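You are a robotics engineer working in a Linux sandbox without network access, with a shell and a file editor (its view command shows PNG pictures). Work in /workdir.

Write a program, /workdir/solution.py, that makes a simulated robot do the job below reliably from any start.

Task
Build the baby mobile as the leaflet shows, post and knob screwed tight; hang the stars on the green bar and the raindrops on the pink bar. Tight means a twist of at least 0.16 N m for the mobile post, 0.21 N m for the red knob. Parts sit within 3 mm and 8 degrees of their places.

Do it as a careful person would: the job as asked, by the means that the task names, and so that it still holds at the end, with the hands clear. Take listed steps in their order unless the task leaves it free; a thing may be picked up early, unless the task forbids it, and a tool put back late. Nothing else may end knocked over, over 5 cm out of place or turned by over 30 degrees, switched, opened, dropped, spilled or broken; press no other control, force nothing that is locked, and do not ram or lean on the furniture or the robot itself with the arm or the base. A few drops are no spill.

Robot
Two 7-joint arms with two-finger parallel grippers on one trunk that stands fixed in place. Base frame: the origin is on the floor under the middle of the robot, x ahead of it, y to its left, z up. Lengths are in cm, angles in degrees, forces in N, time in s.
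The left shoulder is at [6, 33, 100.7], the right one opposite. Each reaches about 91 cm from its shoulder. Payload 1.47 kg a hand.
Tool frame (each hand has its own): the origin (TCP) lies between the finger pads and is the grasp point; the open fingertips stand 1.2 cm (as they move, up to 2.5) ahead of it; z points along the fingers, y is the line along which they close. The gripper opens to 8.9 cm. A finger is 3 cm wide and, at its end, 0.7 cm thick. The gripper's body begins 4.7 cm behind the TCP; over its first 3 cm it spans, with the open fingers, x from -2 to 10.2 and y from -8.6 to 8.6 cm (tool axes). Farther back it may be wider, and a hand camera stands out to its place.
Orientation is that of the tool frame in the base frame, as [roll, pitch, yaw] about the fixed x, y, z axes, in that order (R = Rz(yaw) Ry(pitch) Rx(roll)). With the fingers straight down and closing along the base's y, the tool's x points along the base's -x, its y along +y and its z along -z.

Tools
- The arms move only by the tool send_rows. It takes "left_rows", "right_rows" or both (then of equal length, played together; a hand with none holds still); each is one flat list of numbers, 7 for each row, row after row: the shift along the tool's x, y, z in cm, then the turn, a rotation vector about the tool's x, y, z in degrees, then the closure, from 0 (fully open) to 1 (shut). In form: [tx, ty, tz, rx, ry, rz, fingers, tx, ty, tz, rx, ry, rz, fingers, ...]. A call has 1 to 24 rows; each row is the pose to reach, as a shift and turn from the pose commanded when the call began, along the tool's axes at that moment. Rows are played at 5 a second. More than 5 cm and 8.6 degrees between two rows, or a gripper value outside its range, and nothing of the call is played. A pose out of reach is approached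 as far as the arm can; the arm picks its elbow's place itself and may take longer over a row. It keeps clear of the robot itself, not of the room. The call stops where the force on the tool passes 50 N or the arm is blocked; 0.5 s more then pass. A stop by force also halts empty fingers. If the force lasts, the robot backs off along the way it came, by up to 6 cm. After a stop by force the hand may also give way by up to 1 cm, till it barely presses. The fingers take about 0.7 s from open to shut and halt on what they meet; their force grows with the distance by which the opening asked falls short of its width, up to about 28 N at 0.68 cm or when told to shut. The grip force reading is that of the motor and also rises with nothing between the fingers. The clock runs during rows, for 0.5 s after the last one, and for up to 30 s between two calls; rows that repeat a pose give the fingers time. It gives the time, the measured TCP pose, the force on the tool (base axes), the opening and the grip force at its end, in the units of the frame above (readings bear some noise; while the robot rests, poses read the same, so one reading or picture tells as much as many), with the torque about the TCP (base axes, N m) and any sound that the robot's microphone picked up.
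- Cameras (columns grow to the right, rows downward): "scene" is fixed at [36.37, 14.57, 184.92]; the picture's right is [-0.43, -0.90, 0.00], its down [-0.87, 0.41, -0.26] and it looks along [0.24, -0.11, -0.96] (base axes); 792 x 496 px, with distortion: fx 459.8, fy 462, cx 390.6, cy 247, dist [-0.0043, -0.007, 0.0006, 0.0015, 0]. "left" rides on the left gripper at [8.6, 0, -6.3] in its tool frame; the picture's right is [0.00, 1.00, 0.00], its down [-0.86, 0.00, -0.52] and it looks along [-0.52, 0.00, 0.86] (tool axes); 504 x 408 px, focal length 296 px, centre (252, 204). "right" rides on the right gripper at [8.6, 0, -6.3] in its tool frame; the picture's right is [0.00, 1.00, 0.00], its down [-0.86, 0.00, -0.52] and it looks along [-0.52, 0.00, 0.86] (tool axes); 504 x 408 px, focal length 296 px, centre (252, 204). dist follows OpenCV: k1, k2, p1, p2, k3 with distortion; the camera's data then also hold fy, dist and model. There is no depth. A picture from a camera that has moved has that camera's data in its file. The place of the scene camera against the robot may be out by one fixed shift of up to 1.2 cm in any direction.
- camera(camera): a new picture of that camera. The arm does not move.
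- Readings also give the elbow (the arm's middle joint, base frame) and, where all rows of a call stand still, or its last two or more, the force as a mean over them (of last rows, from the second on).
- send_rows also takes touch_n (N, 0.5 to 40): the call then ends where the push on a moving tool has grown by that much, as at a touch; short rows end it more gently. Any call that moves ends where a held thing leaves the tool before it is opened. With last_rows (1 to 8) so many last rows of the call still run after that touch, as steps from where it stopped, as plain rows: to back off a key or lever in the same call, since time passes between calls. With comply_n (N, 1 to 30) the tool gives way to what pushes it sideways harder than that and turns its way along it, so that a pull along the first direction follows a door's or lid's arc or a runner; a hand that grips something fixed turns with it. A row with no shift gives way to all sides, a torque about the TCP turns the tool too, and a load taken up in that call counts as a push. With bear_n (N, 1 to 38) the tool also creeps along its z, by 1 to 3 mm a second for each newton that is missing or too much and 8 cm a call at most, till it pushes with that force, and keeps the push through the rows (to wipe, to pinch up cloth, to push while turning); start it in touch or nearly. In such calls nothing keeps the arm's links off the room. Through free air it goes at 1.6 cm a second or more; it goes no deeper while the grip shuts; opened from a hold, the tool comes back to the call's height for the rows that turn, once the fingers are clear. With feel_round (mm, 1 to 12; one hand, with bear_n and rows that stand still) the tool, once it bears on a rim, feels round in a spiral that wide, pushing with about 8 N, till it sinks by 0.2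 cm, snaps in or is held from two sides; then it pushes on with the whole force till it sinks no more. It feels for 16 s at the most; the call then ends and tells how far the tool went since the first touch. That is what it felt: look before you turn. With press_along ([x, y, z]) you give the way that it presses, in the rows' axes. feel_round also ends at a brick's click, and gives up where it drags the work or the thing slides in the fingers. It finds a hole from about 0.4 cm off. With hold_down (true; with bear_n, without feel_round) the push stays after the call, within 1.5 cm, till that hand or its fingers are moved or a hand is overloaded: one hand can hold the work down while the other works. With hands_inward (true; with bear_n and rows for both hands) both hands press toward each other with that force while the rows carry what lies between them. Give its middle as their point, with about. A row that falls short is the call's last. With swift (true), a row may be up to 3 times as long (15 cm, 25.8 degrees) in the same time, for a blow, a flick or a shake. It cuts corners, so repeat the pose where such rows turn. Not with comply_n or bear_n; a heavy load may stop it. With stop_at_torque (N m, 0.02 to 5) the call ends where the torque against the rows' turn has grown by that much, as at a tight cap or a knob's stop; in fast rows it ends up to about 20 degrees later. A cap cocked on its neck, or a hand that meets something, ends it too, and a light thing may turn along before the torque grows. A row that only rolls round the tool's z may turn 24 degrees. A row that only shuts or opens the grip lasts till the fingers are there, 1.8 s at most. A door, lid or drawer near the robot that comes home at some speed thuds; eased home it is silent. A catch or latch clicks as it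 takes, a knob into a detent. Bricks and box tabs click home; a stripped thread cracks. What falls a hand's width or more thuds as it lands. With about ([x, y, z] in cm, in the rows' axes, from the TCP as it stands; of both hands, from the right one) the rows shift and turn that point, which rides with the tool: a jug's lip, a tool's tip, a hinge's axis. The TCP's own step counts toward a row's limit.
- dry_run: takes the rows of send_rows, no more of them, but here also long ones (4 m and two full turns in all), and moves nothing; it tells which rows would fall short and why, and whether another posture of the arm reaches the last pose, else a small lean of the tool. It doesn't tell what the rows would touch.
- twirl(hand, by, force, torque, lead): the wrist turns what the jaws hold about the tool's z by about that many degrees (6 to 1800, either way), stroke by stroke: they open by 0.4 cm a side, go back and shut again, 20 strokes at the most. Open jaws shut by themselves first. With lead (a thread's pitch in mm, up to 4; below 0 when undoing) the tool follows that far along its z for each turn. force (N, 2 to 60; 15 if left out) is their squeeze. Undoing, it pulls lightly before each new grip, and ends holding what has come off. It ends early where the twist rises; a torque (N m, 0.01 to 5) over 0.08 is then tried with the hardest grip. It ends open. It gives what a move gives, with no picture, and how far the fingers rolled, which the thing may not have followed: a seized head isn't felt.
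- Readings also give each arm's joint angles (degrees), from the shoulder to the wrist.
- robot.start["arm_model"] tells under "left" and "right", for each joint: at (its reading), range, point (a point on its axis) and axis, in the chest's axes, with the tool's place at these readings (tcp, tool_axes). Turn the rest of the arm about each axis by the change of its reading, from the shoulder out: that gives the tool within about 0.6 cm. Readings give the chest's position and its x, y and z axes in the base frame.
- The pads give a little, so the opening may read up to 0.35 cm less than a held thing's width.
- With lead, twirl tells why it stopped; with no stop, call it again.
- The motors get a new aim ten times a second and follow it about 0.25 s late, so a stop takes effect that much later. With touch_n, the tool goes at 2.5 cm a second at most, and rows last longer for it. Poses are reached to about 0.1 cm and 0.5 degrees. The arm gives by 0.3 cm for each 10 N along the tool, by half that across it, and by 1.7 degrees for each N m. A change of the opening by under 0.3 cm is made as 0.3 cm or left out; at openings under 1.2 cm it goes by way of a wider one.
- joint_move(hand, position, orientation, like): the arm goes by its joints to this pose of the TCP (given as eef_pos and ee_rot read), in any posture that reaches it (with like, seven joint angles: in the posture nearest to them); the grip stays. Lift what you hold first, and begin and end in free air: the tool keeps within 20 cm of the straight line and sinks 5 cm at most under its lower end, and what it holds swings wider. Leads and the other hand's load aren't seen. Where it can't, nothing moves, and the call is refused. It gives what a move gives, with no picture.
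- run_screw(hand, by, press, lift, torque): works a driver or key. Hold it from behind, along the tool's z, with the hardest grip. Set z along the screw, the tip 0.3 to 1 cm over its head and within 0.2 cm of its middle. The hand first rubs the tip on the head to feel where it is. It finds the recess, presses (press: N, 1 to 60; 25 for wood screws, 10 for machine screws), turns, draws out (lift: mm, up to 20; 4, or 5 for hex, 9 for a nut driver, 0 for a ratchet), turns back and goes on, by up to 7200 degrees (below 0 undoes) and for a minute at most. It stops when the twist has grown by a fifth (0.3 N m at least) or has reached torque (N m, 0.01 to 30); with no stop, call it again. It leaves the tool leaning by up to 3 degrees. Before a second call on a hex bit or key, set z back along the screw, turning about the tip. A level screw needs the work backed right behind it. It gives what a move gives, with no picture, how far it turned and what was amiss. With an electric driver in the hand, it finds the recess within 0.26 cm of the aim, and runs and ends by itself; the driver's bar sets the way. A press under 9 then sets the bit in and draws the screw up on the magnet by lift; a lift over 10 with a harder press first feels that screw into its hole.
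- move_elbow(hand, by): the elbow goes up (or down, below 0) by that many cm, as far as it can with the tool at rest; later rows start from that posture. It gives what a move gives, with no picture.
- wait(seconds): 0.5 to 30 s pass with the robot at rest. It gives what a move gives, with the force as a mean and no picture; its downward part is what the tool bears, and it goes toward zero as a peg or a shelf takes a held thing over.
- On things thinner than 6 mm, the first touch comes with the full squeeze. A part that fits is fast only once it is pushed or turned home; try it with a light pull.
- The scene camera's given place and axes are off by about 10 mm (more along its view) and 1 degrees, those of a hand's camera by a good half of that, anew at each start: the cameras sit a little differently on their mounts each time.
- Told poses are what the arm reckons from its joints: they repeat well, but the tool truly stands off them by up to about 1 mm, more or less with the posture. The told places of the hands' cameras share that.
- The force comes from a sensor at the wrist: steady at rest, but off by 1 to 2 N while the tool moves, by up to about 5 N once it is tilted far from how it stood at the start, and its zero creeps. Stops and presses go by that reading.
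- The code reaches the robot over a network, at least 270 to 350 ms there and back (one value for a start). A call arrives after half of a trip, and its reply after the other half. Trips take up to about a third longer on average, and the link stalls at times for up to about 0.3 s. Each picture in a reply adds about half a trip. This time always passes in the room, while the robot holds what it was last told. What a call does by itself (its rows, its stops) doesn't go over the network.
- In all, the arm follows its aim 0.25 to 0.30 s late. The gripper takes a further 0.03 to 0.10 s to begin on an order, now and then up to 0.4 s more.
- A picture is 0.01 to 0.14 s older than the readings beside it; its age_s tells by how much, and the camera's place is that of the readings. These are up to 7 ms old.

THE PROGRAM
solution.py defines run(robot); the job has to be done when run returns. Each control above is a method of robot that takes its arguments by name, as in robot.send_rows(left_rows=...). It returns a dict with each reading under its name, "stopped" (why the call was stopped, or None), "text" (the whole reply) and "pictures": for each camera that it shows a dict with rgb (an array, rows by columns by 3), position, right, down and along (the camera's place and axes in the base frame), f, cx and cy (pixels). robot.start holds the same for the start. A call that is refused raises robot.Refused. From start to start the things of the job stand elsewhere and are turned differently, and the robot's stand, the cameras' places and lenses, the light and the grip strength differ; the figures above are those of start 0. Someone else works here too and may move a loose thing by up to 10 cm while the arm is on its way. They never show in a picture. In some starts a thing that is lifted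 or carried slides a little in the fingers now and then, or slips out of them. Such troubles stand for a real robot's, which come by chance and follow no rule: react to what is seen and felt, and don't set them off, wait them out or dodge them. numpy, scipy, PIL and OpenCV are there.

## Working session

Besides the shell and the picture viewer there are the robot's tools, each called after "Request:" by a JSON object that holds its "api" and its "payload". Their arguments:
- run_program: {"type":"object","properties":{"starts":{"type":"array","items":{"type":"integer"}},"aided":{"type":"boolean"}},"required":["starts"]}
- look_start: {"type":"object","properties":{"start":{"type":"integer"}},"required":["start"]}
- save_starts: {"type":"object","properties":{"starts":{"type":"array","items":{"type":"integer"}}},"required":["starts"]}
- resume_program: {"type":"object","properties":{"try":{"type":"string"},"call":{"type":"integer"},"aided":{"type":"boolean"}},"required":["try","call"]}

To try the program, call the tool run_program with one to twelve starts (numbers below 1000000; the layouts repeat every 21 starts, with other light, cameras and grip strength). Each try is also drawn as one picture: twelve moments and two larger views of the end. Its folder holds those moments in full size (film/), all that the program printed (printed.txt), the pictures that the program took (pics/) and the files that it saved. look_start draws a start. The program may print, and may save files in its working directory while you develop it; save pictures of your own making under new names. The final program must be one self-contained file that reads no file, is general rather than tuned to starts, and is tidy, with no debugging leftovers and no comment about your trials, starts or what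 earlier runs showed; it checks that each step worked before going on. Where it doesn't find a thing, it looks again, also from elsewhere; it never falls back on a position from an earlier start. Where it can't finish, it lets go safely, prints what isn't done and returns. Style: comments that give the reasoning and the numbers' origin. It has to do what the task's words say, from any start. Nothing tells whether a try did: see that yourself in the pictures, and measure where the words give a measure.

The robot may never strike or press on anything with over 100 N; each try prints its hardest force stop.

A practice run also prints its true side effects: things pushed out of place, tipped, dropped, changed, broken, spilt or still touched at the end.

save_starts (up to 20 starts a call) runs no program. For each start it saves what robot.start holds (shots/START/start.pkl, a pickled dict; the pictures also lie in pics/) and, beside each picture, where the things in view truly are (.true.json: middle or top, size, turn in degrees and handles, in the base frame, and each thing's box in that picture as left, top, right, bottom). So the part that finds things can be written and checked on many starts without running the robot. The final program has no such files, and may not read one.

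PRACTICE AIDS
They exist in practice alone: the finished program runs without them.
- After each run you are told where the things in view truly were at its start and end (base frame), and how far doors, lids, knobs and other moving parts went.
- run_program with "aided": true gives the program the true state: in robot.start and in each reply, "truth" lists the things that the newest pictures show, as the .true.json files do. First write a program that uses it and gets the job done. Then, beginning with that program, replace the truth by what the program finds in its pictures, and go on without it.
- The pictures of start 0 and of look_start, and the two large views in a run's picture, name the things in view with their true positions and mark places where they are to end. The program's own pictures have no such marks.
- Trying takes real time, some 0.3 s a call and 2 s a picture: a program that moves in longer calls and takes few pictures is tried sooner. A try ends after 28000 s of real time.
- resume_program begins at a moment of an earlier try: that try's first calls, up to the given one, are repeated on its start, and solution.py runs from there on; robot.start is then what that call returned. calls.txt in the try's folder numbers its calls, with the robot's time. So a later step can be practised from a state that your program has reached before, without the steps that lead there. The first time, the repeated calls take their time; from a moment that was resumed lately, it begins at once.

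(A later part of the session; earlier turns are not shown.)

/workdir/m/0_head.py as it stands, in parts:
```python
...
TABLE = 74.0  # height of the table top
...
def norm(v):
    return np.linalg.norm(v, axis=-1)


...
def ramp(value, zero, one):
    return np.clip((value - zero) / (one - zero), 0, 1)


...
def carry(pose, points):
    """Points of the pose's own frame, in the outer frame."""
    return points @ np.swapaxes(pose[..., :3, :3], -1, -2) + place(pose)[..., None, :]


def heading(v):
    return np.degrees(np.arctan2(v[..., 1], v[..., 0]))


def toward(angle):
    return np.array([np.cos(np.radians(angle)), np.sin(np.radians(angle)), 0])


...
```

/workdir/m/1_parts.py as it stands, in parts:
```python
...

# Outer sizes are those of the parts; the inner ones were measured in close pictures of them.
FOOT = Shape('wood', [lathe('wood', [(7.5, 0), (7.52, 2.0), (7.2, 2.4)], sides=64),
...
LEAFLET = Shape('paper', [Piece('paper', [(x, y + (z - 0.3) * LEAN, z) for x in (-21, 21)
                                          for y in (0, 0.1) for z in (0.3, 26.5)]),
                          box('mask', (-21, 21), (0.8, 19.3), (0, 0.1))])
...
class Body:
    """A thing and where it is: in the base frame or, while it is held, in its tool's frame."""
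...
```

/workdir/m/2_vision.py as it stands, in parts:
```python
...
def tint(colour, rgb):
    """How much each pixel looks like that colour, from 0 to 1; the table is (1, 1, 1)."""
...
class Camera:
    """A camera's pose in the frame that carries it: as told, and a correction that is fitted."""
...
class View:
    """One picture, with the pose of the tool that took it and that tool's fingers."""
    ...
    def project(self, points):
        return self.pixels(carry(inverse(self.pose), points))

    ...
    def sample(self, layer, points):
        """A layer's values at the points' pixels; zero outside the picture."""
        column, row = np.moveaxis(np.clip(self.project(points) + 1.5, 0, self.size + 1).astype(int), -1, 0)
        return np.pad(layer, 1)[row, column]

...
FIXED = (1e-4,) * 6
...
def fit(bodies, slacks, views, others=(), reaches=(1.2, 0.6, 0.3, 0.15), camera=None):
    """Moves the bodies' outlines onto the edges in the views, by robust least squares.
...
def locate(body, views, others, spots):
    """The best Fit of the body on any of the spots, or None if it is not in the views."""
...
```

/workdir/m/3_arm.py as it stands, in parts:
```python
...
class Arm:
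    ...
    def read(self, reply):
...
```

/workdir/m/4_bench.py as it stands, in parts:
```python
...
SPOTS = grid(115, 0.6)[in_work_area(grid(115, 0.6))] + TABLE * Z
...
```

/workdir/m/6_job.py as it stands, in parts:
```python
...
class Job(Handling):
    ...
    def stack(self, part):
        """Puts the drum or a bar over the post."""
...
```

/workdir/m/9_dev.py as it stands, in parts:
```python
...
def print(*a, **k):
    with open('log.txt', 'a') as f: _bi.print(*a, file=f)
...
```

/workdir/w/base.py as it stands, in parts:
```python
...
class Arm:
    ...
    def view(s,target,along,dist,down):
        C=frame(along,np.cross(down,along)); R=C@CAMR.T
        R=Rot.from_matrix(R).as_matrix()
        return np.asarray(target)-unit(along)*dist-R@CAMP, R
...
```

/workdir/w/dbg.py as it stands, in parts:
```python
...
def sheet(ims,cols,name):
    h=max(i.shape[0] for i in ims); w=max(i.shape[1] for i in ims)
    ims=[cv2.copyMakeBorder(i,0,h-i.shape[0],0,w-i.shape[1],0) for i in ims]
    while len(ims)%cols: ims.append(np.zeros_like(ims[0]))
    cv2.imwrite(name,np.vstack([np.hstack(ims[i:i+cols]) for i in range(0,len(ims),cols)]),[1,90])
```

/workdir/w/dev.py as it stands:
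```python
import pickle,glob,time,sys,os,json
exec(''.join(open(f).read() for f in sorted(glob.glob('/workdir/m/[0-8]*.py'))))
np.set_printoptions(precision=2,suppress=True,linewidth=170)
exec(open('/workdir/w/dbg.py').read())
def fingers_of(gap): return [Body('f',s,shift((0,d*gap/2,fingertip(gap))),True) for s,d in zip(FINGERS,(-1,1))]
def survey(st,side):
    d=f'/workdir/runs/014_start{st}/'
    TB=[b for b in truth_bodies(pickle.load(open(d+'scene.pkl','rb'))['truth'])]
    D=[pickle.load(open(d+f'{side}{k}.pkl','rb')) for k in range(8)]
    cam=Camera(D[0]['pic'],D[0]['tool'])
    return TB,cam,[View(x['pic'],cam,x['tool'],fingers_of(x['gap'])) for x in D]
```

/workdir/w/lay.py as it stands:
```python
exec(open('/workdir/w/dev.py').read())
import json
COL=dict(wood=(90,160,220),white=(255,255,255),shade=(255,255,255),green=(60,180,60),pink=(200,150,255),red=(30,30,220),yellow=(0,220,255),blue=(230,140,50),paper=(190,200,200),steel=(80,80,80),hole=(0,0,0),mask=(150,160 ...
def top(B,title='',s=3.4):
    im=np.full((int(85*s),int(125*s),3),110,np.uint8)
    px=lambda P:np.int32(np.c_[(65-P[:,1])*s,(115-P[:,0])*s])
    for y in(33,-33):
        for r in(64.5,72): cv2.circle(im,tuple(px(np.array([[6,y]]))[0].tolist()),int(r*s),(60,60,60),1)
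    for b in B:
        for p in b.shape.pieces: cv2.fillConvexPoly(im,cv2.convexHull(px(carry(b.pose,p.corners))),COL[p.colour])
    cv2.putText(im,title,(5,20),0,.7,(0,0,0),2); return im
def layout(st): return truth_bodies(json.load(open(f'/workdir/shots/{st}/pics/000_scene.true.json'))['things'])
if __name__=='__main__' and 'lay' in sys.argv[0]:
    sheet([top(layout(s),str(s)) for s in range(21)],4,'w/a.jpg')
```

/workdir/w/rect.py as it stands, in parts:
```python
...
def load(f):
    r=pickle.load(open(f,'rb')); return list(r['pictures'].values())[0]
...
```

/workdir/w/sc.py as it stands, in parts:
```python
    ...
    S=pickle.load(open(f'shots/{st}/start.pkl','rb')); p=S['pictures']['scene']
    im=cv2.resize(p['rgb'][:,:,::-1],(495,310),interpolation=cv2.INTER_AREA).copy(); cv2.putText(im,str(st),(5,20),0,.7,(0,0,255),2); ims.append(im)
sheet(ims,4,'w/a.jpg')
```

```bash
cd /workdir; cat > w/v2.py <<'E'
exec(open('/workdir/w/lay.py').read())
ims=[]
for s in range(21):
    S=pickle.load(open(f'shots/{s}/start.pkl','rb'))
    pic=S['pictures']['scene']; v=View(pic,Camera(pic))
    k=2.6
    xs=130-np.arange(int(105*k))/k; ys=90-np.arange(int(180*k))/k
    P=np.stack(np.broadcast_arrays(xs[:,None],ys[None],TABLE),-1)
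    px=v.project(P).astype(np.float32)
    im=np.clip(cv2.remap(v.rgb,px[...,0],px[...,1],cv2.INTER_LINEAR)*128,0,255).astype(np.uint8)[:,:,::-1].copy()
    for y in(33,-33):
        cv2.circle(im,(int((90-y)*k),int((130-6)*k)),int(63*k),(0,0,255),1)
    cv2.putText(im,str(s),(5,20),0,.7,(0,255,255),2); ims.append(im)
sheet(ims,4,'w/a.jpg')
E
OMP_NUM_THREADS=1 python w/v2.py; W=150 w/L 022_start3 170 285 | grep -B4 -A1 "T \[[^]]* 0\.[1-9][0-9]*\]" | tail -30;  W=150 w/L 022_start3 700 801 | grep -B2 -A1 "T \[[^]]* 0\.[1-9][0-9]*\]" | tail -40
```

```text
[242] send {bear_n: 5, stop_at_torque: 0.09} [57.19 0.99 94.88] [179.5 -0.5 31.9] F [0.4 1.5 4.2] T [-0.1 -0.11 0.02] 
[243] send {bear_n: 5, stop_at_torque: 0.09} [57.19 0.94 94.85] [180. -0.6 -28.] F [0.7 1.3 4.6] T [0. -0.14 0.04] 
[244] send {bear_n: 5, stop_at_torque: 0.09} [57.16 0.91 94.82] [-179.6 -0.3 -88.2] F [0.9 0.2 4.] T [-0.09 -0.12 0.04] 
[245] send {bear_n: 5, stop_at_torque: 0.09} stopped in row 4 (left hand): the torque grew by t [57.07 0.9 94.78] [-179.5 -0. -139.6] F [0.4 0.2 -0.5]
[246] send {bear_n: 5} [57.11 0.92 94.77] [-179.3 0.1 -143.1] F [-1.8 0.9 5.1] T [-0.03 0.07 0.12] 
[247] send {bear_n: 5} [57.12 0.94 94.75] [-179.2 0.2 -147.] F [-2.9 1. 5.1] T [-0.05 0.01 0.14] 
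[248] send {bear_n: 5} [57.12 0.93 94.73] [-179.1 0.3 -150.9] F [-2.5 1.3 5.4] T [0. 0.05 0.17] 
[249] send {bear_n: 5} [57.14 0.95 94.71] [-179.1 0.4 -155.] F [-2.5 1.4 5.] T [-0.05 0.03 0.18] 
[250] send {bear_n: 5} [57.17 0.96 94.69] [-179.2 0.2 -159.2] F [-2.1 0.9 4.] T [-0.08 0.04 0.18] 
[251] send {bear_n: 5} [57.16 0.99 94.64] [-179.3 0.7 -163.] F [0.2 -0.1 3.1] T [-0.05 0.04 0.15] 
[252] send {bear_n: 5} [57.18 0.99 94.61] [-179.5 0.7 -166.9] F [-0.7 0.5 4.7] T [-0.04 -0.02 0.09] 
[253] send {bear_n: 5} [57.17 0.98 94.57] [-179.5 0.7 -171.3] F [0. -0.1 3.5] T [-0.03 0.02 0.16] 
[254] send {bear_n: 5} [57.18 0.96 94.54] [-179.7 0.7 -174.9] F [-0.6 1.2 5.2] T [0.01 0.01 0.19] 
[255] send {bear_n: 5} [57.19 0.97 94.52] [-179.6 0.7 -179.] F [-0.3 1. 4.1] T [-0.05 0.01 0.17] 
[262] grip left True 2.48/2.5 20.4 [57.18 0.99 94.88] [179.9 0.3 107.6] F [0. 0.4 -0.2]
[263] send {bear_n: 7} [57.2 0.95 94.85] [179.7 0.6 104.2] F [-1.5 1.5 6.8] T [-0.05 0.07 0.1] 
[264] send {bear_n: 7} [57.2 0.93 94.79] [179.6 0.5 99.9] F [-0.8 1.1 5.8] T [-0.07 0.01 0.1] 
[265] send {bear_n: 7} [57.21 0.91 94.74] [179.5 0.7 95.9] F [-1.4 1.1 6.4] T [-0.04 0.05 0.15] 
[266] send {bear_n: 7} [57.19 0.9 94.67] [179.5 0.7 92.] F [-1.3 -0.5 5.1] T [-0.09 -0.04 0.16] 
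[267] send {bear_n: 7} [57.17 0.89 94.65] [179.7 0.5 88.] F [-1.1 0.6 6.6] T [-0.07 0.04 0.12] 
[268] send {bear_n: 7} [57.16 0.88 94.6] [179.5 0.4 83.9] F [-0.8 0.2 5.4] T [-0.05 0.01 0.1] 
[269] send {bear_n: 7} [57.18 0.89 94.51] [179.4 0.3 80.] F [-1.1 -0.2 5.4] T [-0.1 -0.01 0.08] 
[270] send {bear_n: 7} [57.17 0.9 94.47] [179.3 0.2 76.1] F [-1.3 0.2 6.3] T [-0.07 0.08 0.18] 
[271] send {bear_n: 7} [57.17 0.89 94.46] [179.5 0.3 72.1] F [-1.5 0.5 6.8] T [-0.04 0. 0.25] 
[283] misfit post [-0.05 0.06 -0.01] [0.3 0.2 0.4] err [-0.06 0.1 0.01] ty 157.0 tt 0
[767] send {bear_n: 5, stop_at_torque: 0.09} [58.9 29.02 101.21] [180. -0.2 -59.9] F [-0.2 -2.1 5.6] T [0.05 0.09 0.05] 
[768] send {bear_n: 5, stop_at_torque: 0.09} stopped in row 4 (left hand): the torque grew by t [58.79 29.13 101.1] [-179.7 0. -84.] F [-0.6 1. 0.3] T
[769] send {bear_n: 5} [59. 28.97 101.09] [-179.3 0.1 -87.4] F [1.3 0.7 4.6] T [0.09 0.2 0.13] 
[770] send {bear_n: 5} [59. 28.98 101.07] [-179.3 -0.2 -91.4] F [1.2 0.1 4.7] T [0.12 0.18 0.24] 
[771] send {bear_n: 5} [58.97 28.97 101.06] [-178.9 0. -95.6] F [3.4 -0.2 4.7] T [0.11 0.14 0.25] 
[772] send {bear_n: 5} [58.97 28.94 101.03] [-178.9 0.1 -99.4] F [2.7 -1. 4.1] T [0.05 0.05 0.24] 
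[773] send {bear_n: 5} [58.98 28.94 100.99] [-179.1 0. -103.5] F [3.3 -0.8 4.2] T [0.07 0.08 0.17] 
[774] send {bear_n: 5} [58.98 28.94 100.95] [-179.2 0. -107.6] F [2.6 -0.6 3.9] T [0.05 0.06 0.16] 
[775] send {bear_n: 5} [58.99 28.94 100.9] [-179.3 0.1 -111.8] F [2.5 -0.8 4.2] T [0.05 0.08 0.11] 
[776] send {bear_n: 5} [59. 28.91 100.86] [-179.2 0.2 -115.6] F [2.9 -1. 4.3] T [0.06 0.12 0.07] 
[783] grip left True 3.20/3.2 19.8 [58.78 29.05 101.23] [179.7 0. 135.9] F [0.4 -0.5 0.5]
[784] send {bear_n: 7} [58.82 29.02 101.19] [179.6 0.3 131.9] F [-0.2 -0.2 6.7] T [0.03 0.15 0.12] 
[785] send {bear_n: 7} [58.82 29.03 101.1] [179.6 0. 127.9] F [0.6 0.1 6.5] T [0.01 0.13 0.09] 
[786] send {bear_n: 7} [58.84 29.03 101.02] [179.5 0.1 123.8] F [0.7 0.1 5.] T [0.04 0.12 0.05] 
[787] send {bear_n: 7} [58.87 29.03 100.94] [179.3 0.1 119.9] F [0.7 -0.2 5.5] T [0.02 0.1 0.] 
[788] send {bear_n: 7} [58.91 29.02 100.89] [179.5 -0.1 116.3] F [0.3 -0.4 6.4] T [-0.01 0.11 0.17] 
[789] send {bear_n: 7} [58.88 29.06 100.86] [179.4 0.1 112.3] F [1.7 -1. 5.3] T [0.02 0.12 0.31] 
[801] foot 0.84 n 962 [58.97 28.84 74.1] [0. -0. 41.] err [-0.03 0.14 0.05] ty -108.0 tt 0
```

View /workdir/w/a.jpg

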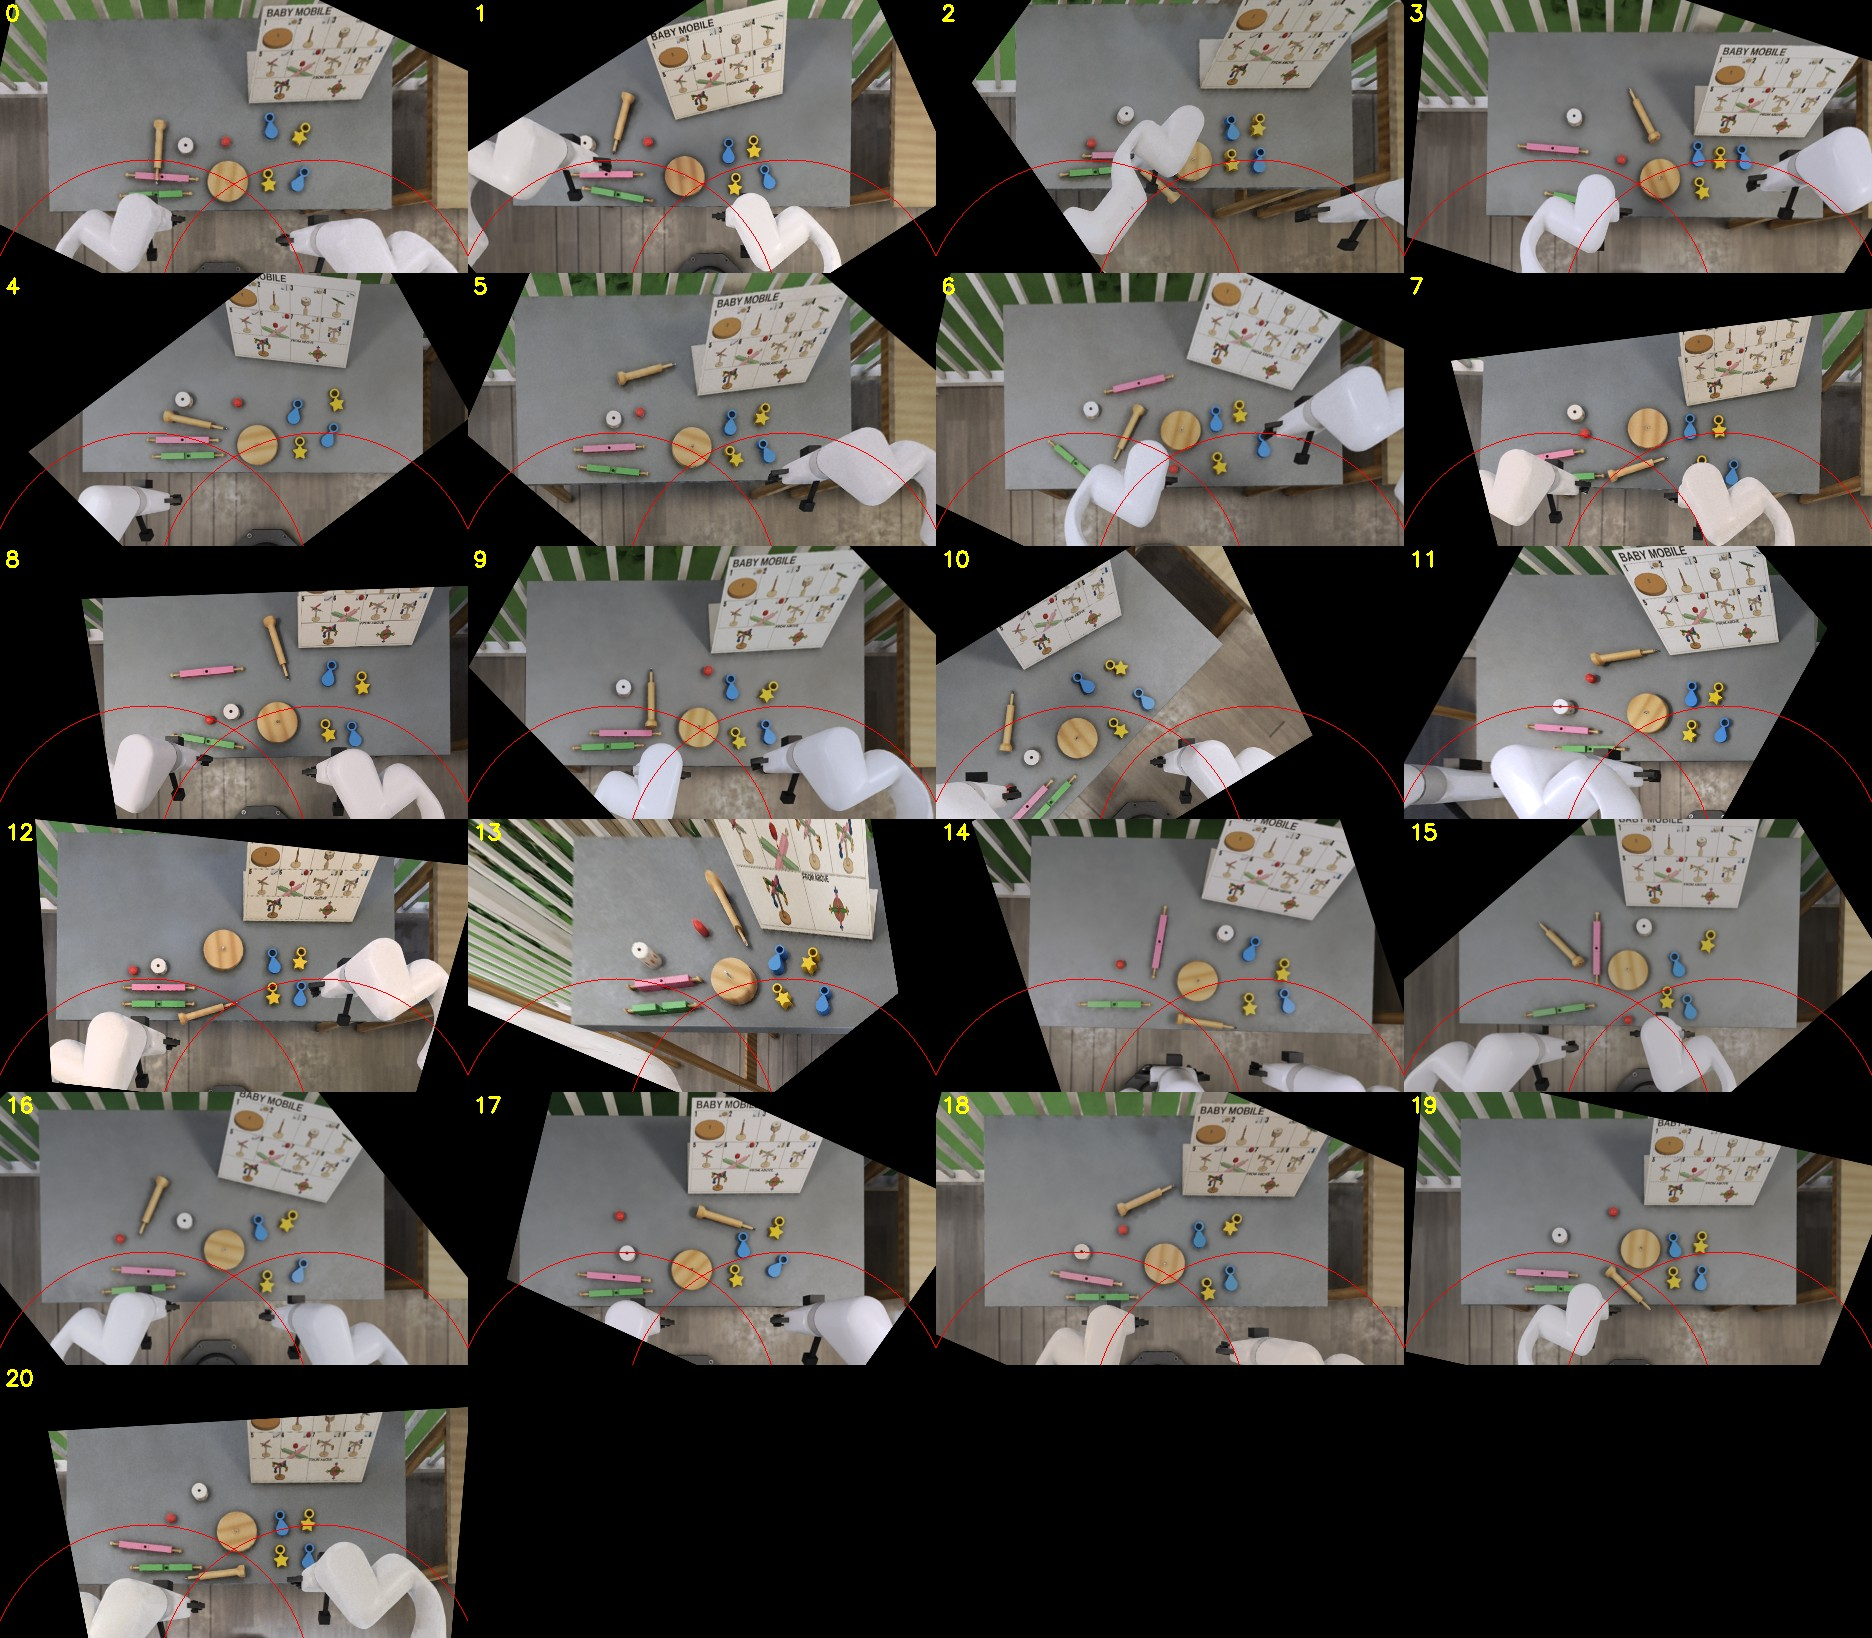

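```bash
cd /workdir; cat >> m/2_vision.py <<'E'


def table_sides(view, points):
    """Half-planes (a, b, c), with a x + b y + c < 0 on the table that the points rest on.

    Its top measures 130 x 72 cm. Each pair of sides is tried at every place round the points, and
    only what lies between all the well-marked pairs counts as table.
    """
    rgb = cv2.GaussianBlur(view.rgb, (0, 0), 0.8)

    def pairs(normal, width):
        along, across = points @ normal, points @ np.cross(Z, normal)
        offsets = np.arange(along.max() - width, along.min(), 0.4)
        line = np.outer(np.linspace(across.min(), across.max(), 60), np.cross(Z, normal)) + TABLE * Z
        marks = np.zeros(len(offsets))
        for side, outward in ((offsets, -0.8), (offsets + width, 0.8)) if len(offsets) else ():
            inner, outer, deep = (np.dstack([view.sample(rgb[..., c], line + np.outer(side + step, normal)[:, None])
                                             for c in range(3)]) for step in (-outward, outward, -4 * outward))
            step = norm(inner - outer) - norm(inner - deep)  # the table itself is plain
            marks += (ramp(step, 0.02, 0.2) * tint('grey', inner) * outer.any(-1)).mean(1)
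        return [(mark, [np.r_[-normal[:2], offset], np.r_[normal[:2], -offset - width]])
                for mark, offset in zip(marks, offsets)]

    def well_marked(found):
        best = max(mark for mark, _ in found)
        return np.vstack([sides for mark, sides in found if mark >= 0.9 * best - 0.08])

    long_sides = well_marked([pair for yaw in range(-60, 61) for pair in pairs(toward(yaw), 72)])
    return np.vstack([long_sides, well_marked(pairs(toward(heading(long_sides[1::2].mean(0)) + 90), 130))])
E
cat > w/v3.py <<'E'
exec(open('/workdir/w/lay.py').read())
ims=[]
for s in range(21):
    S=pickle.load(open(f'shots/{s}/start.pkl','rb'))
    pic=S['pictures']['scene']; v=View(pic,Camera(pic)); B=layout(s)
    fit([b for b in B if b.shape is not LEAFLET],[FIXED]*(len(B)-any(b.shape is LEAFLET for b in B)),[v],(),(4,3,2,1.2,.6,.3),v.camera)
    k=2.6
    xs=130-np.arange(int(105*k))/k; ys=90-np.arange(int(180*k))/k
    P=np.stack(np.broadcast_arrays(xs[:,None],ys[None],TABLE),-1)
    px=v.project(P).astype(np.float32)
    im=np.clip(cv2.remap(v.rgb,px[...,0],px[...,1],cv2.INTER_LINEAR)*128,0,255).astype(np.uint8)[:,:,::-1].copy()
    pts=np.array([b.middle for b in B])
    t0=time.time(); T=table_sides(v,pts); print(s,len(T),round(time.time()-t0,1))
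    m=((P[...,:2]@T[:,:2].T+T[:,2]).max(-1)<0).astype(np.uint8)
    cv2.drawContours(im,cv2.findContours(m,0,1)[0],-1,(0,0,255),1)
    cv2.putText(im,str(s),(5,20),0,.7,(0,255,255),2); ims.append(im)
sheet(ims,4,'w/a.jpg')
E
OMP_NUM_THREADS=1 python w/v3.py | tr '\n' ';'
```

```text
0 18 6.0;1 14 5.2;2 16 3.5;3 20 2.1;4 36 2.7;5 22 2.3;6 22 2.6;7 80 2.5;8 38 2.4;9 20 4.4;10 86 4.7;11 26 3.5;12 30 2.7;13 20 4.4;14 22 5.2;15 90 4.5;16 20 4.6;17 14 3.8;18 32 5.7;19 20 5.3;20 64 4.6;
```

View /workdir/w/a.jpg

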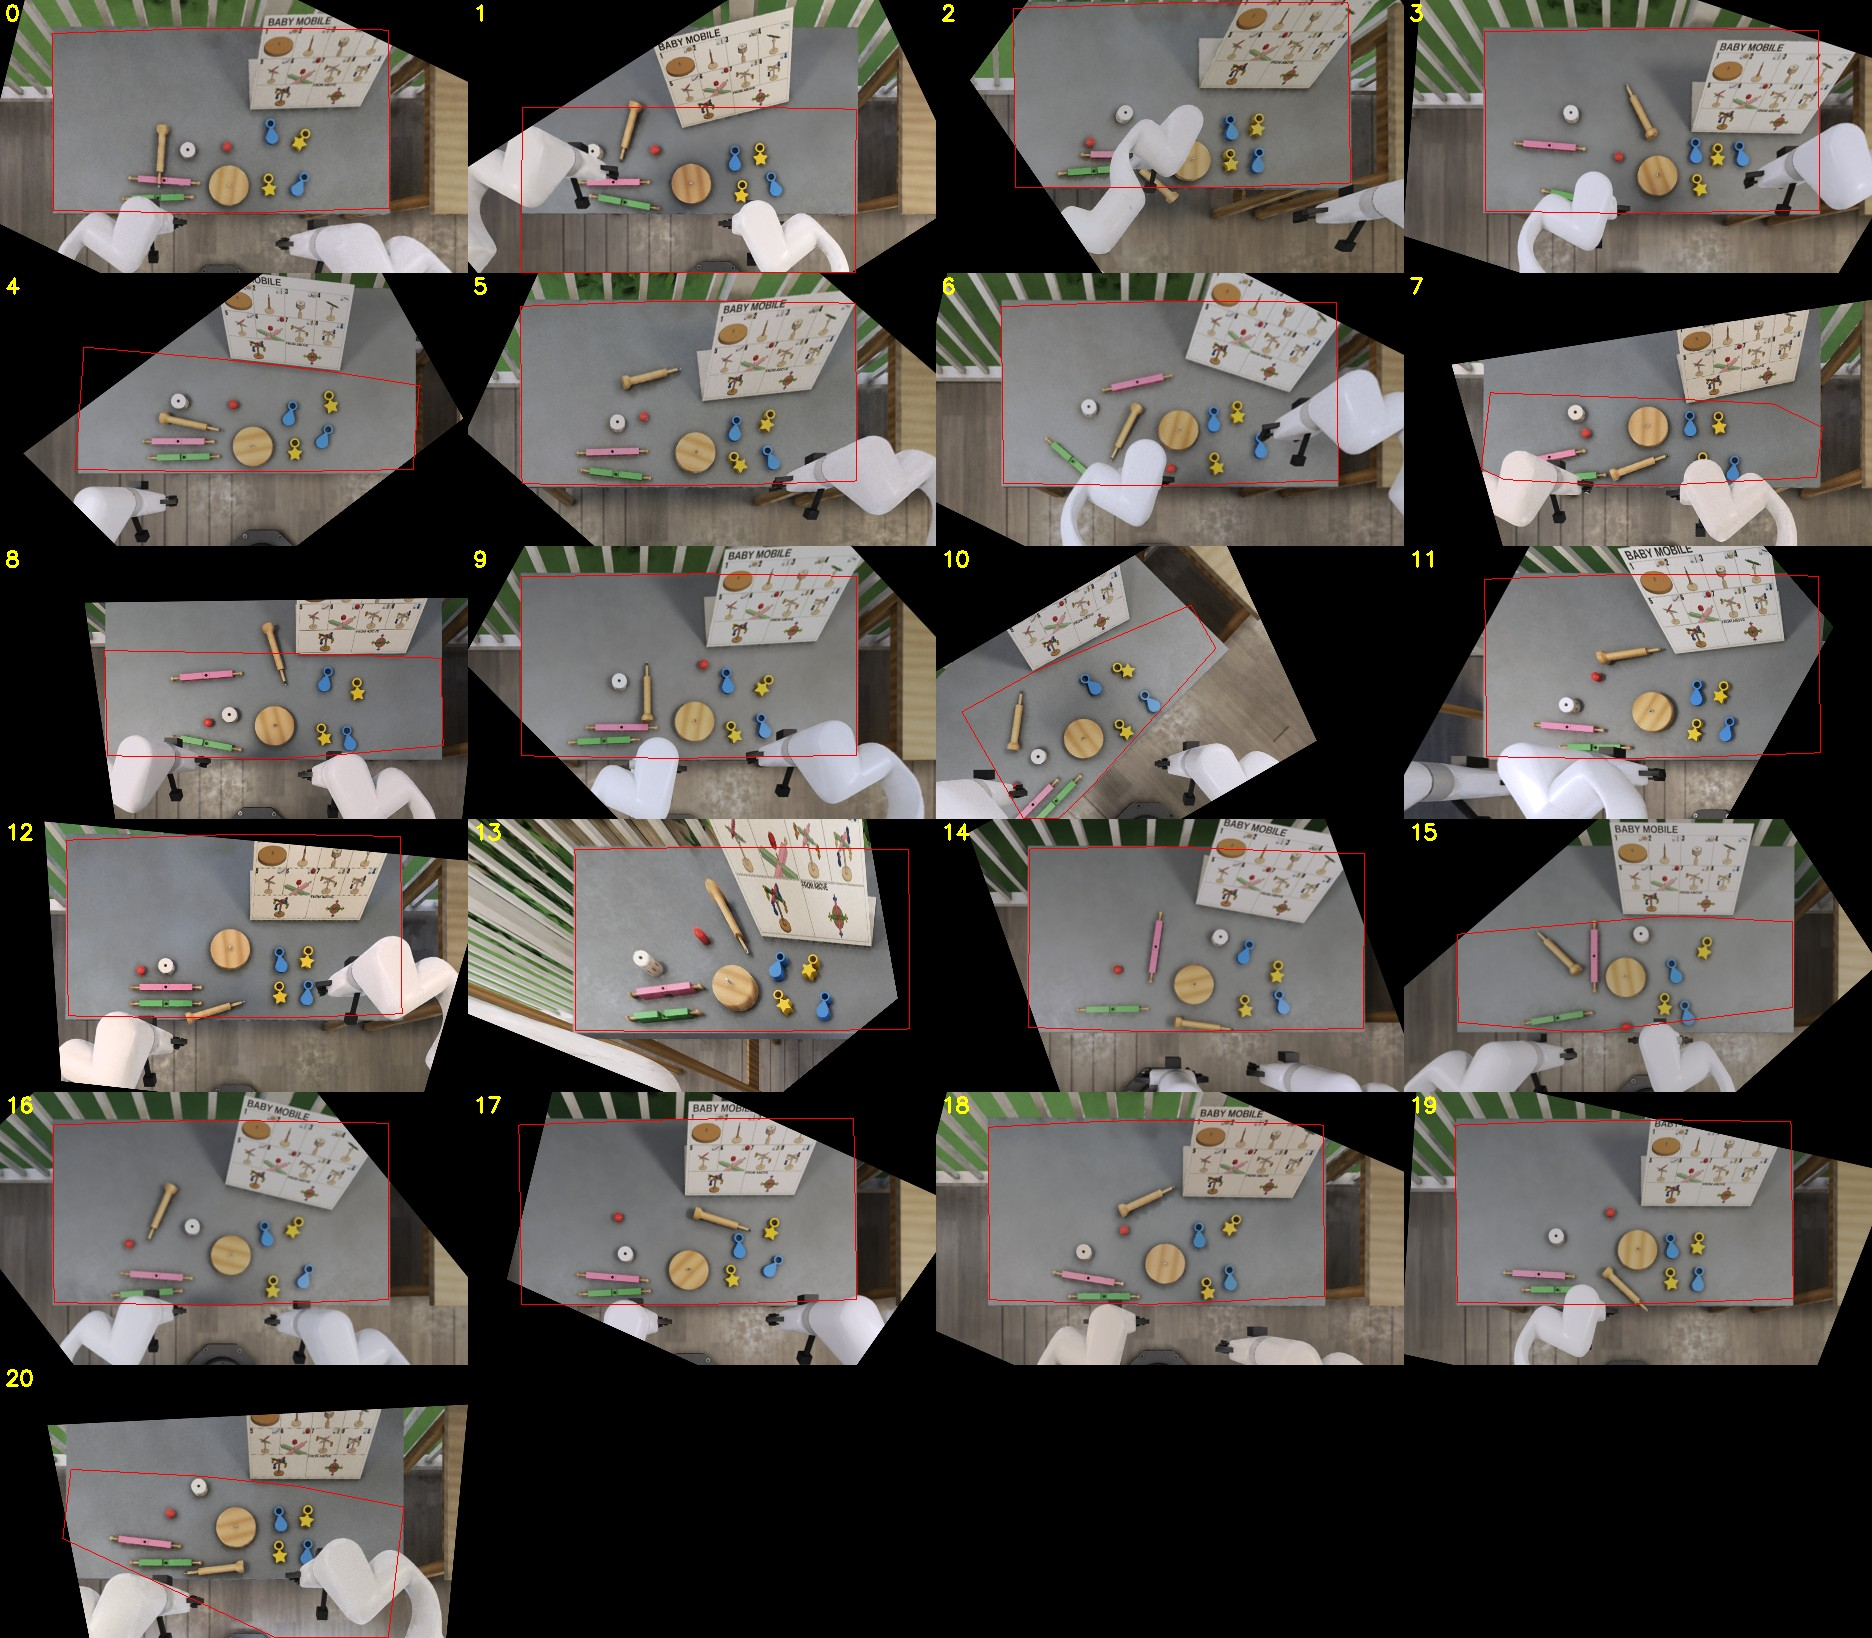

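```bash
cd /workdir; python - <<'E'
s=open('w/v3.py').read()
s=s.replace("    pts=np.array([b.middle for b in B])\n","""    B=[b for b in B if b.shape is not LEAFLET]
    L=locate(Body('leaflet',LEAFLET),[v],B,SPOTS); B+=[L.body] if L else []
    pickle.dump([(b.name,b.pose) for b in B],open(f'w/lay{s}.pkl','wb'))
    pts=np.array([b.middle for b in B]+list(carry(L.body.pose,np.array([(x,y,0) for x in(-19,19) for y in (2,17)])) if L else []))
""")
s=s.replace("sheet(ims,4,'w/a.jpg')","sheet([cv2.resize(i,None,fx=.7,fy=.7,interpolation=cv2.INTER_AREA) for i in ims],4,'w/a.jpg')").replace("(0,0,255),1)","(0,0,255),2)")
open('w/v3.py','w').write(s)
E
OMP_NUM_THREADS=1 python w/v3.py | tr '\n' ';'
```

```text
0 18 1.0;1 28 0.8;2 16 1.0;3 16 1.1;4 20 1.1;5 22 1.1;6 14 1.0;7 28 1.1;8 20 1.0;9 30 0.8;10 16 0.4;11 24 1.0;12 24 1.0;13 20 0.9;14 14 0.7;15 56 0.7;16 20 0.8;17 18 1.0;18 20 0.8;19 18 0.9;20 774 0.9;
```

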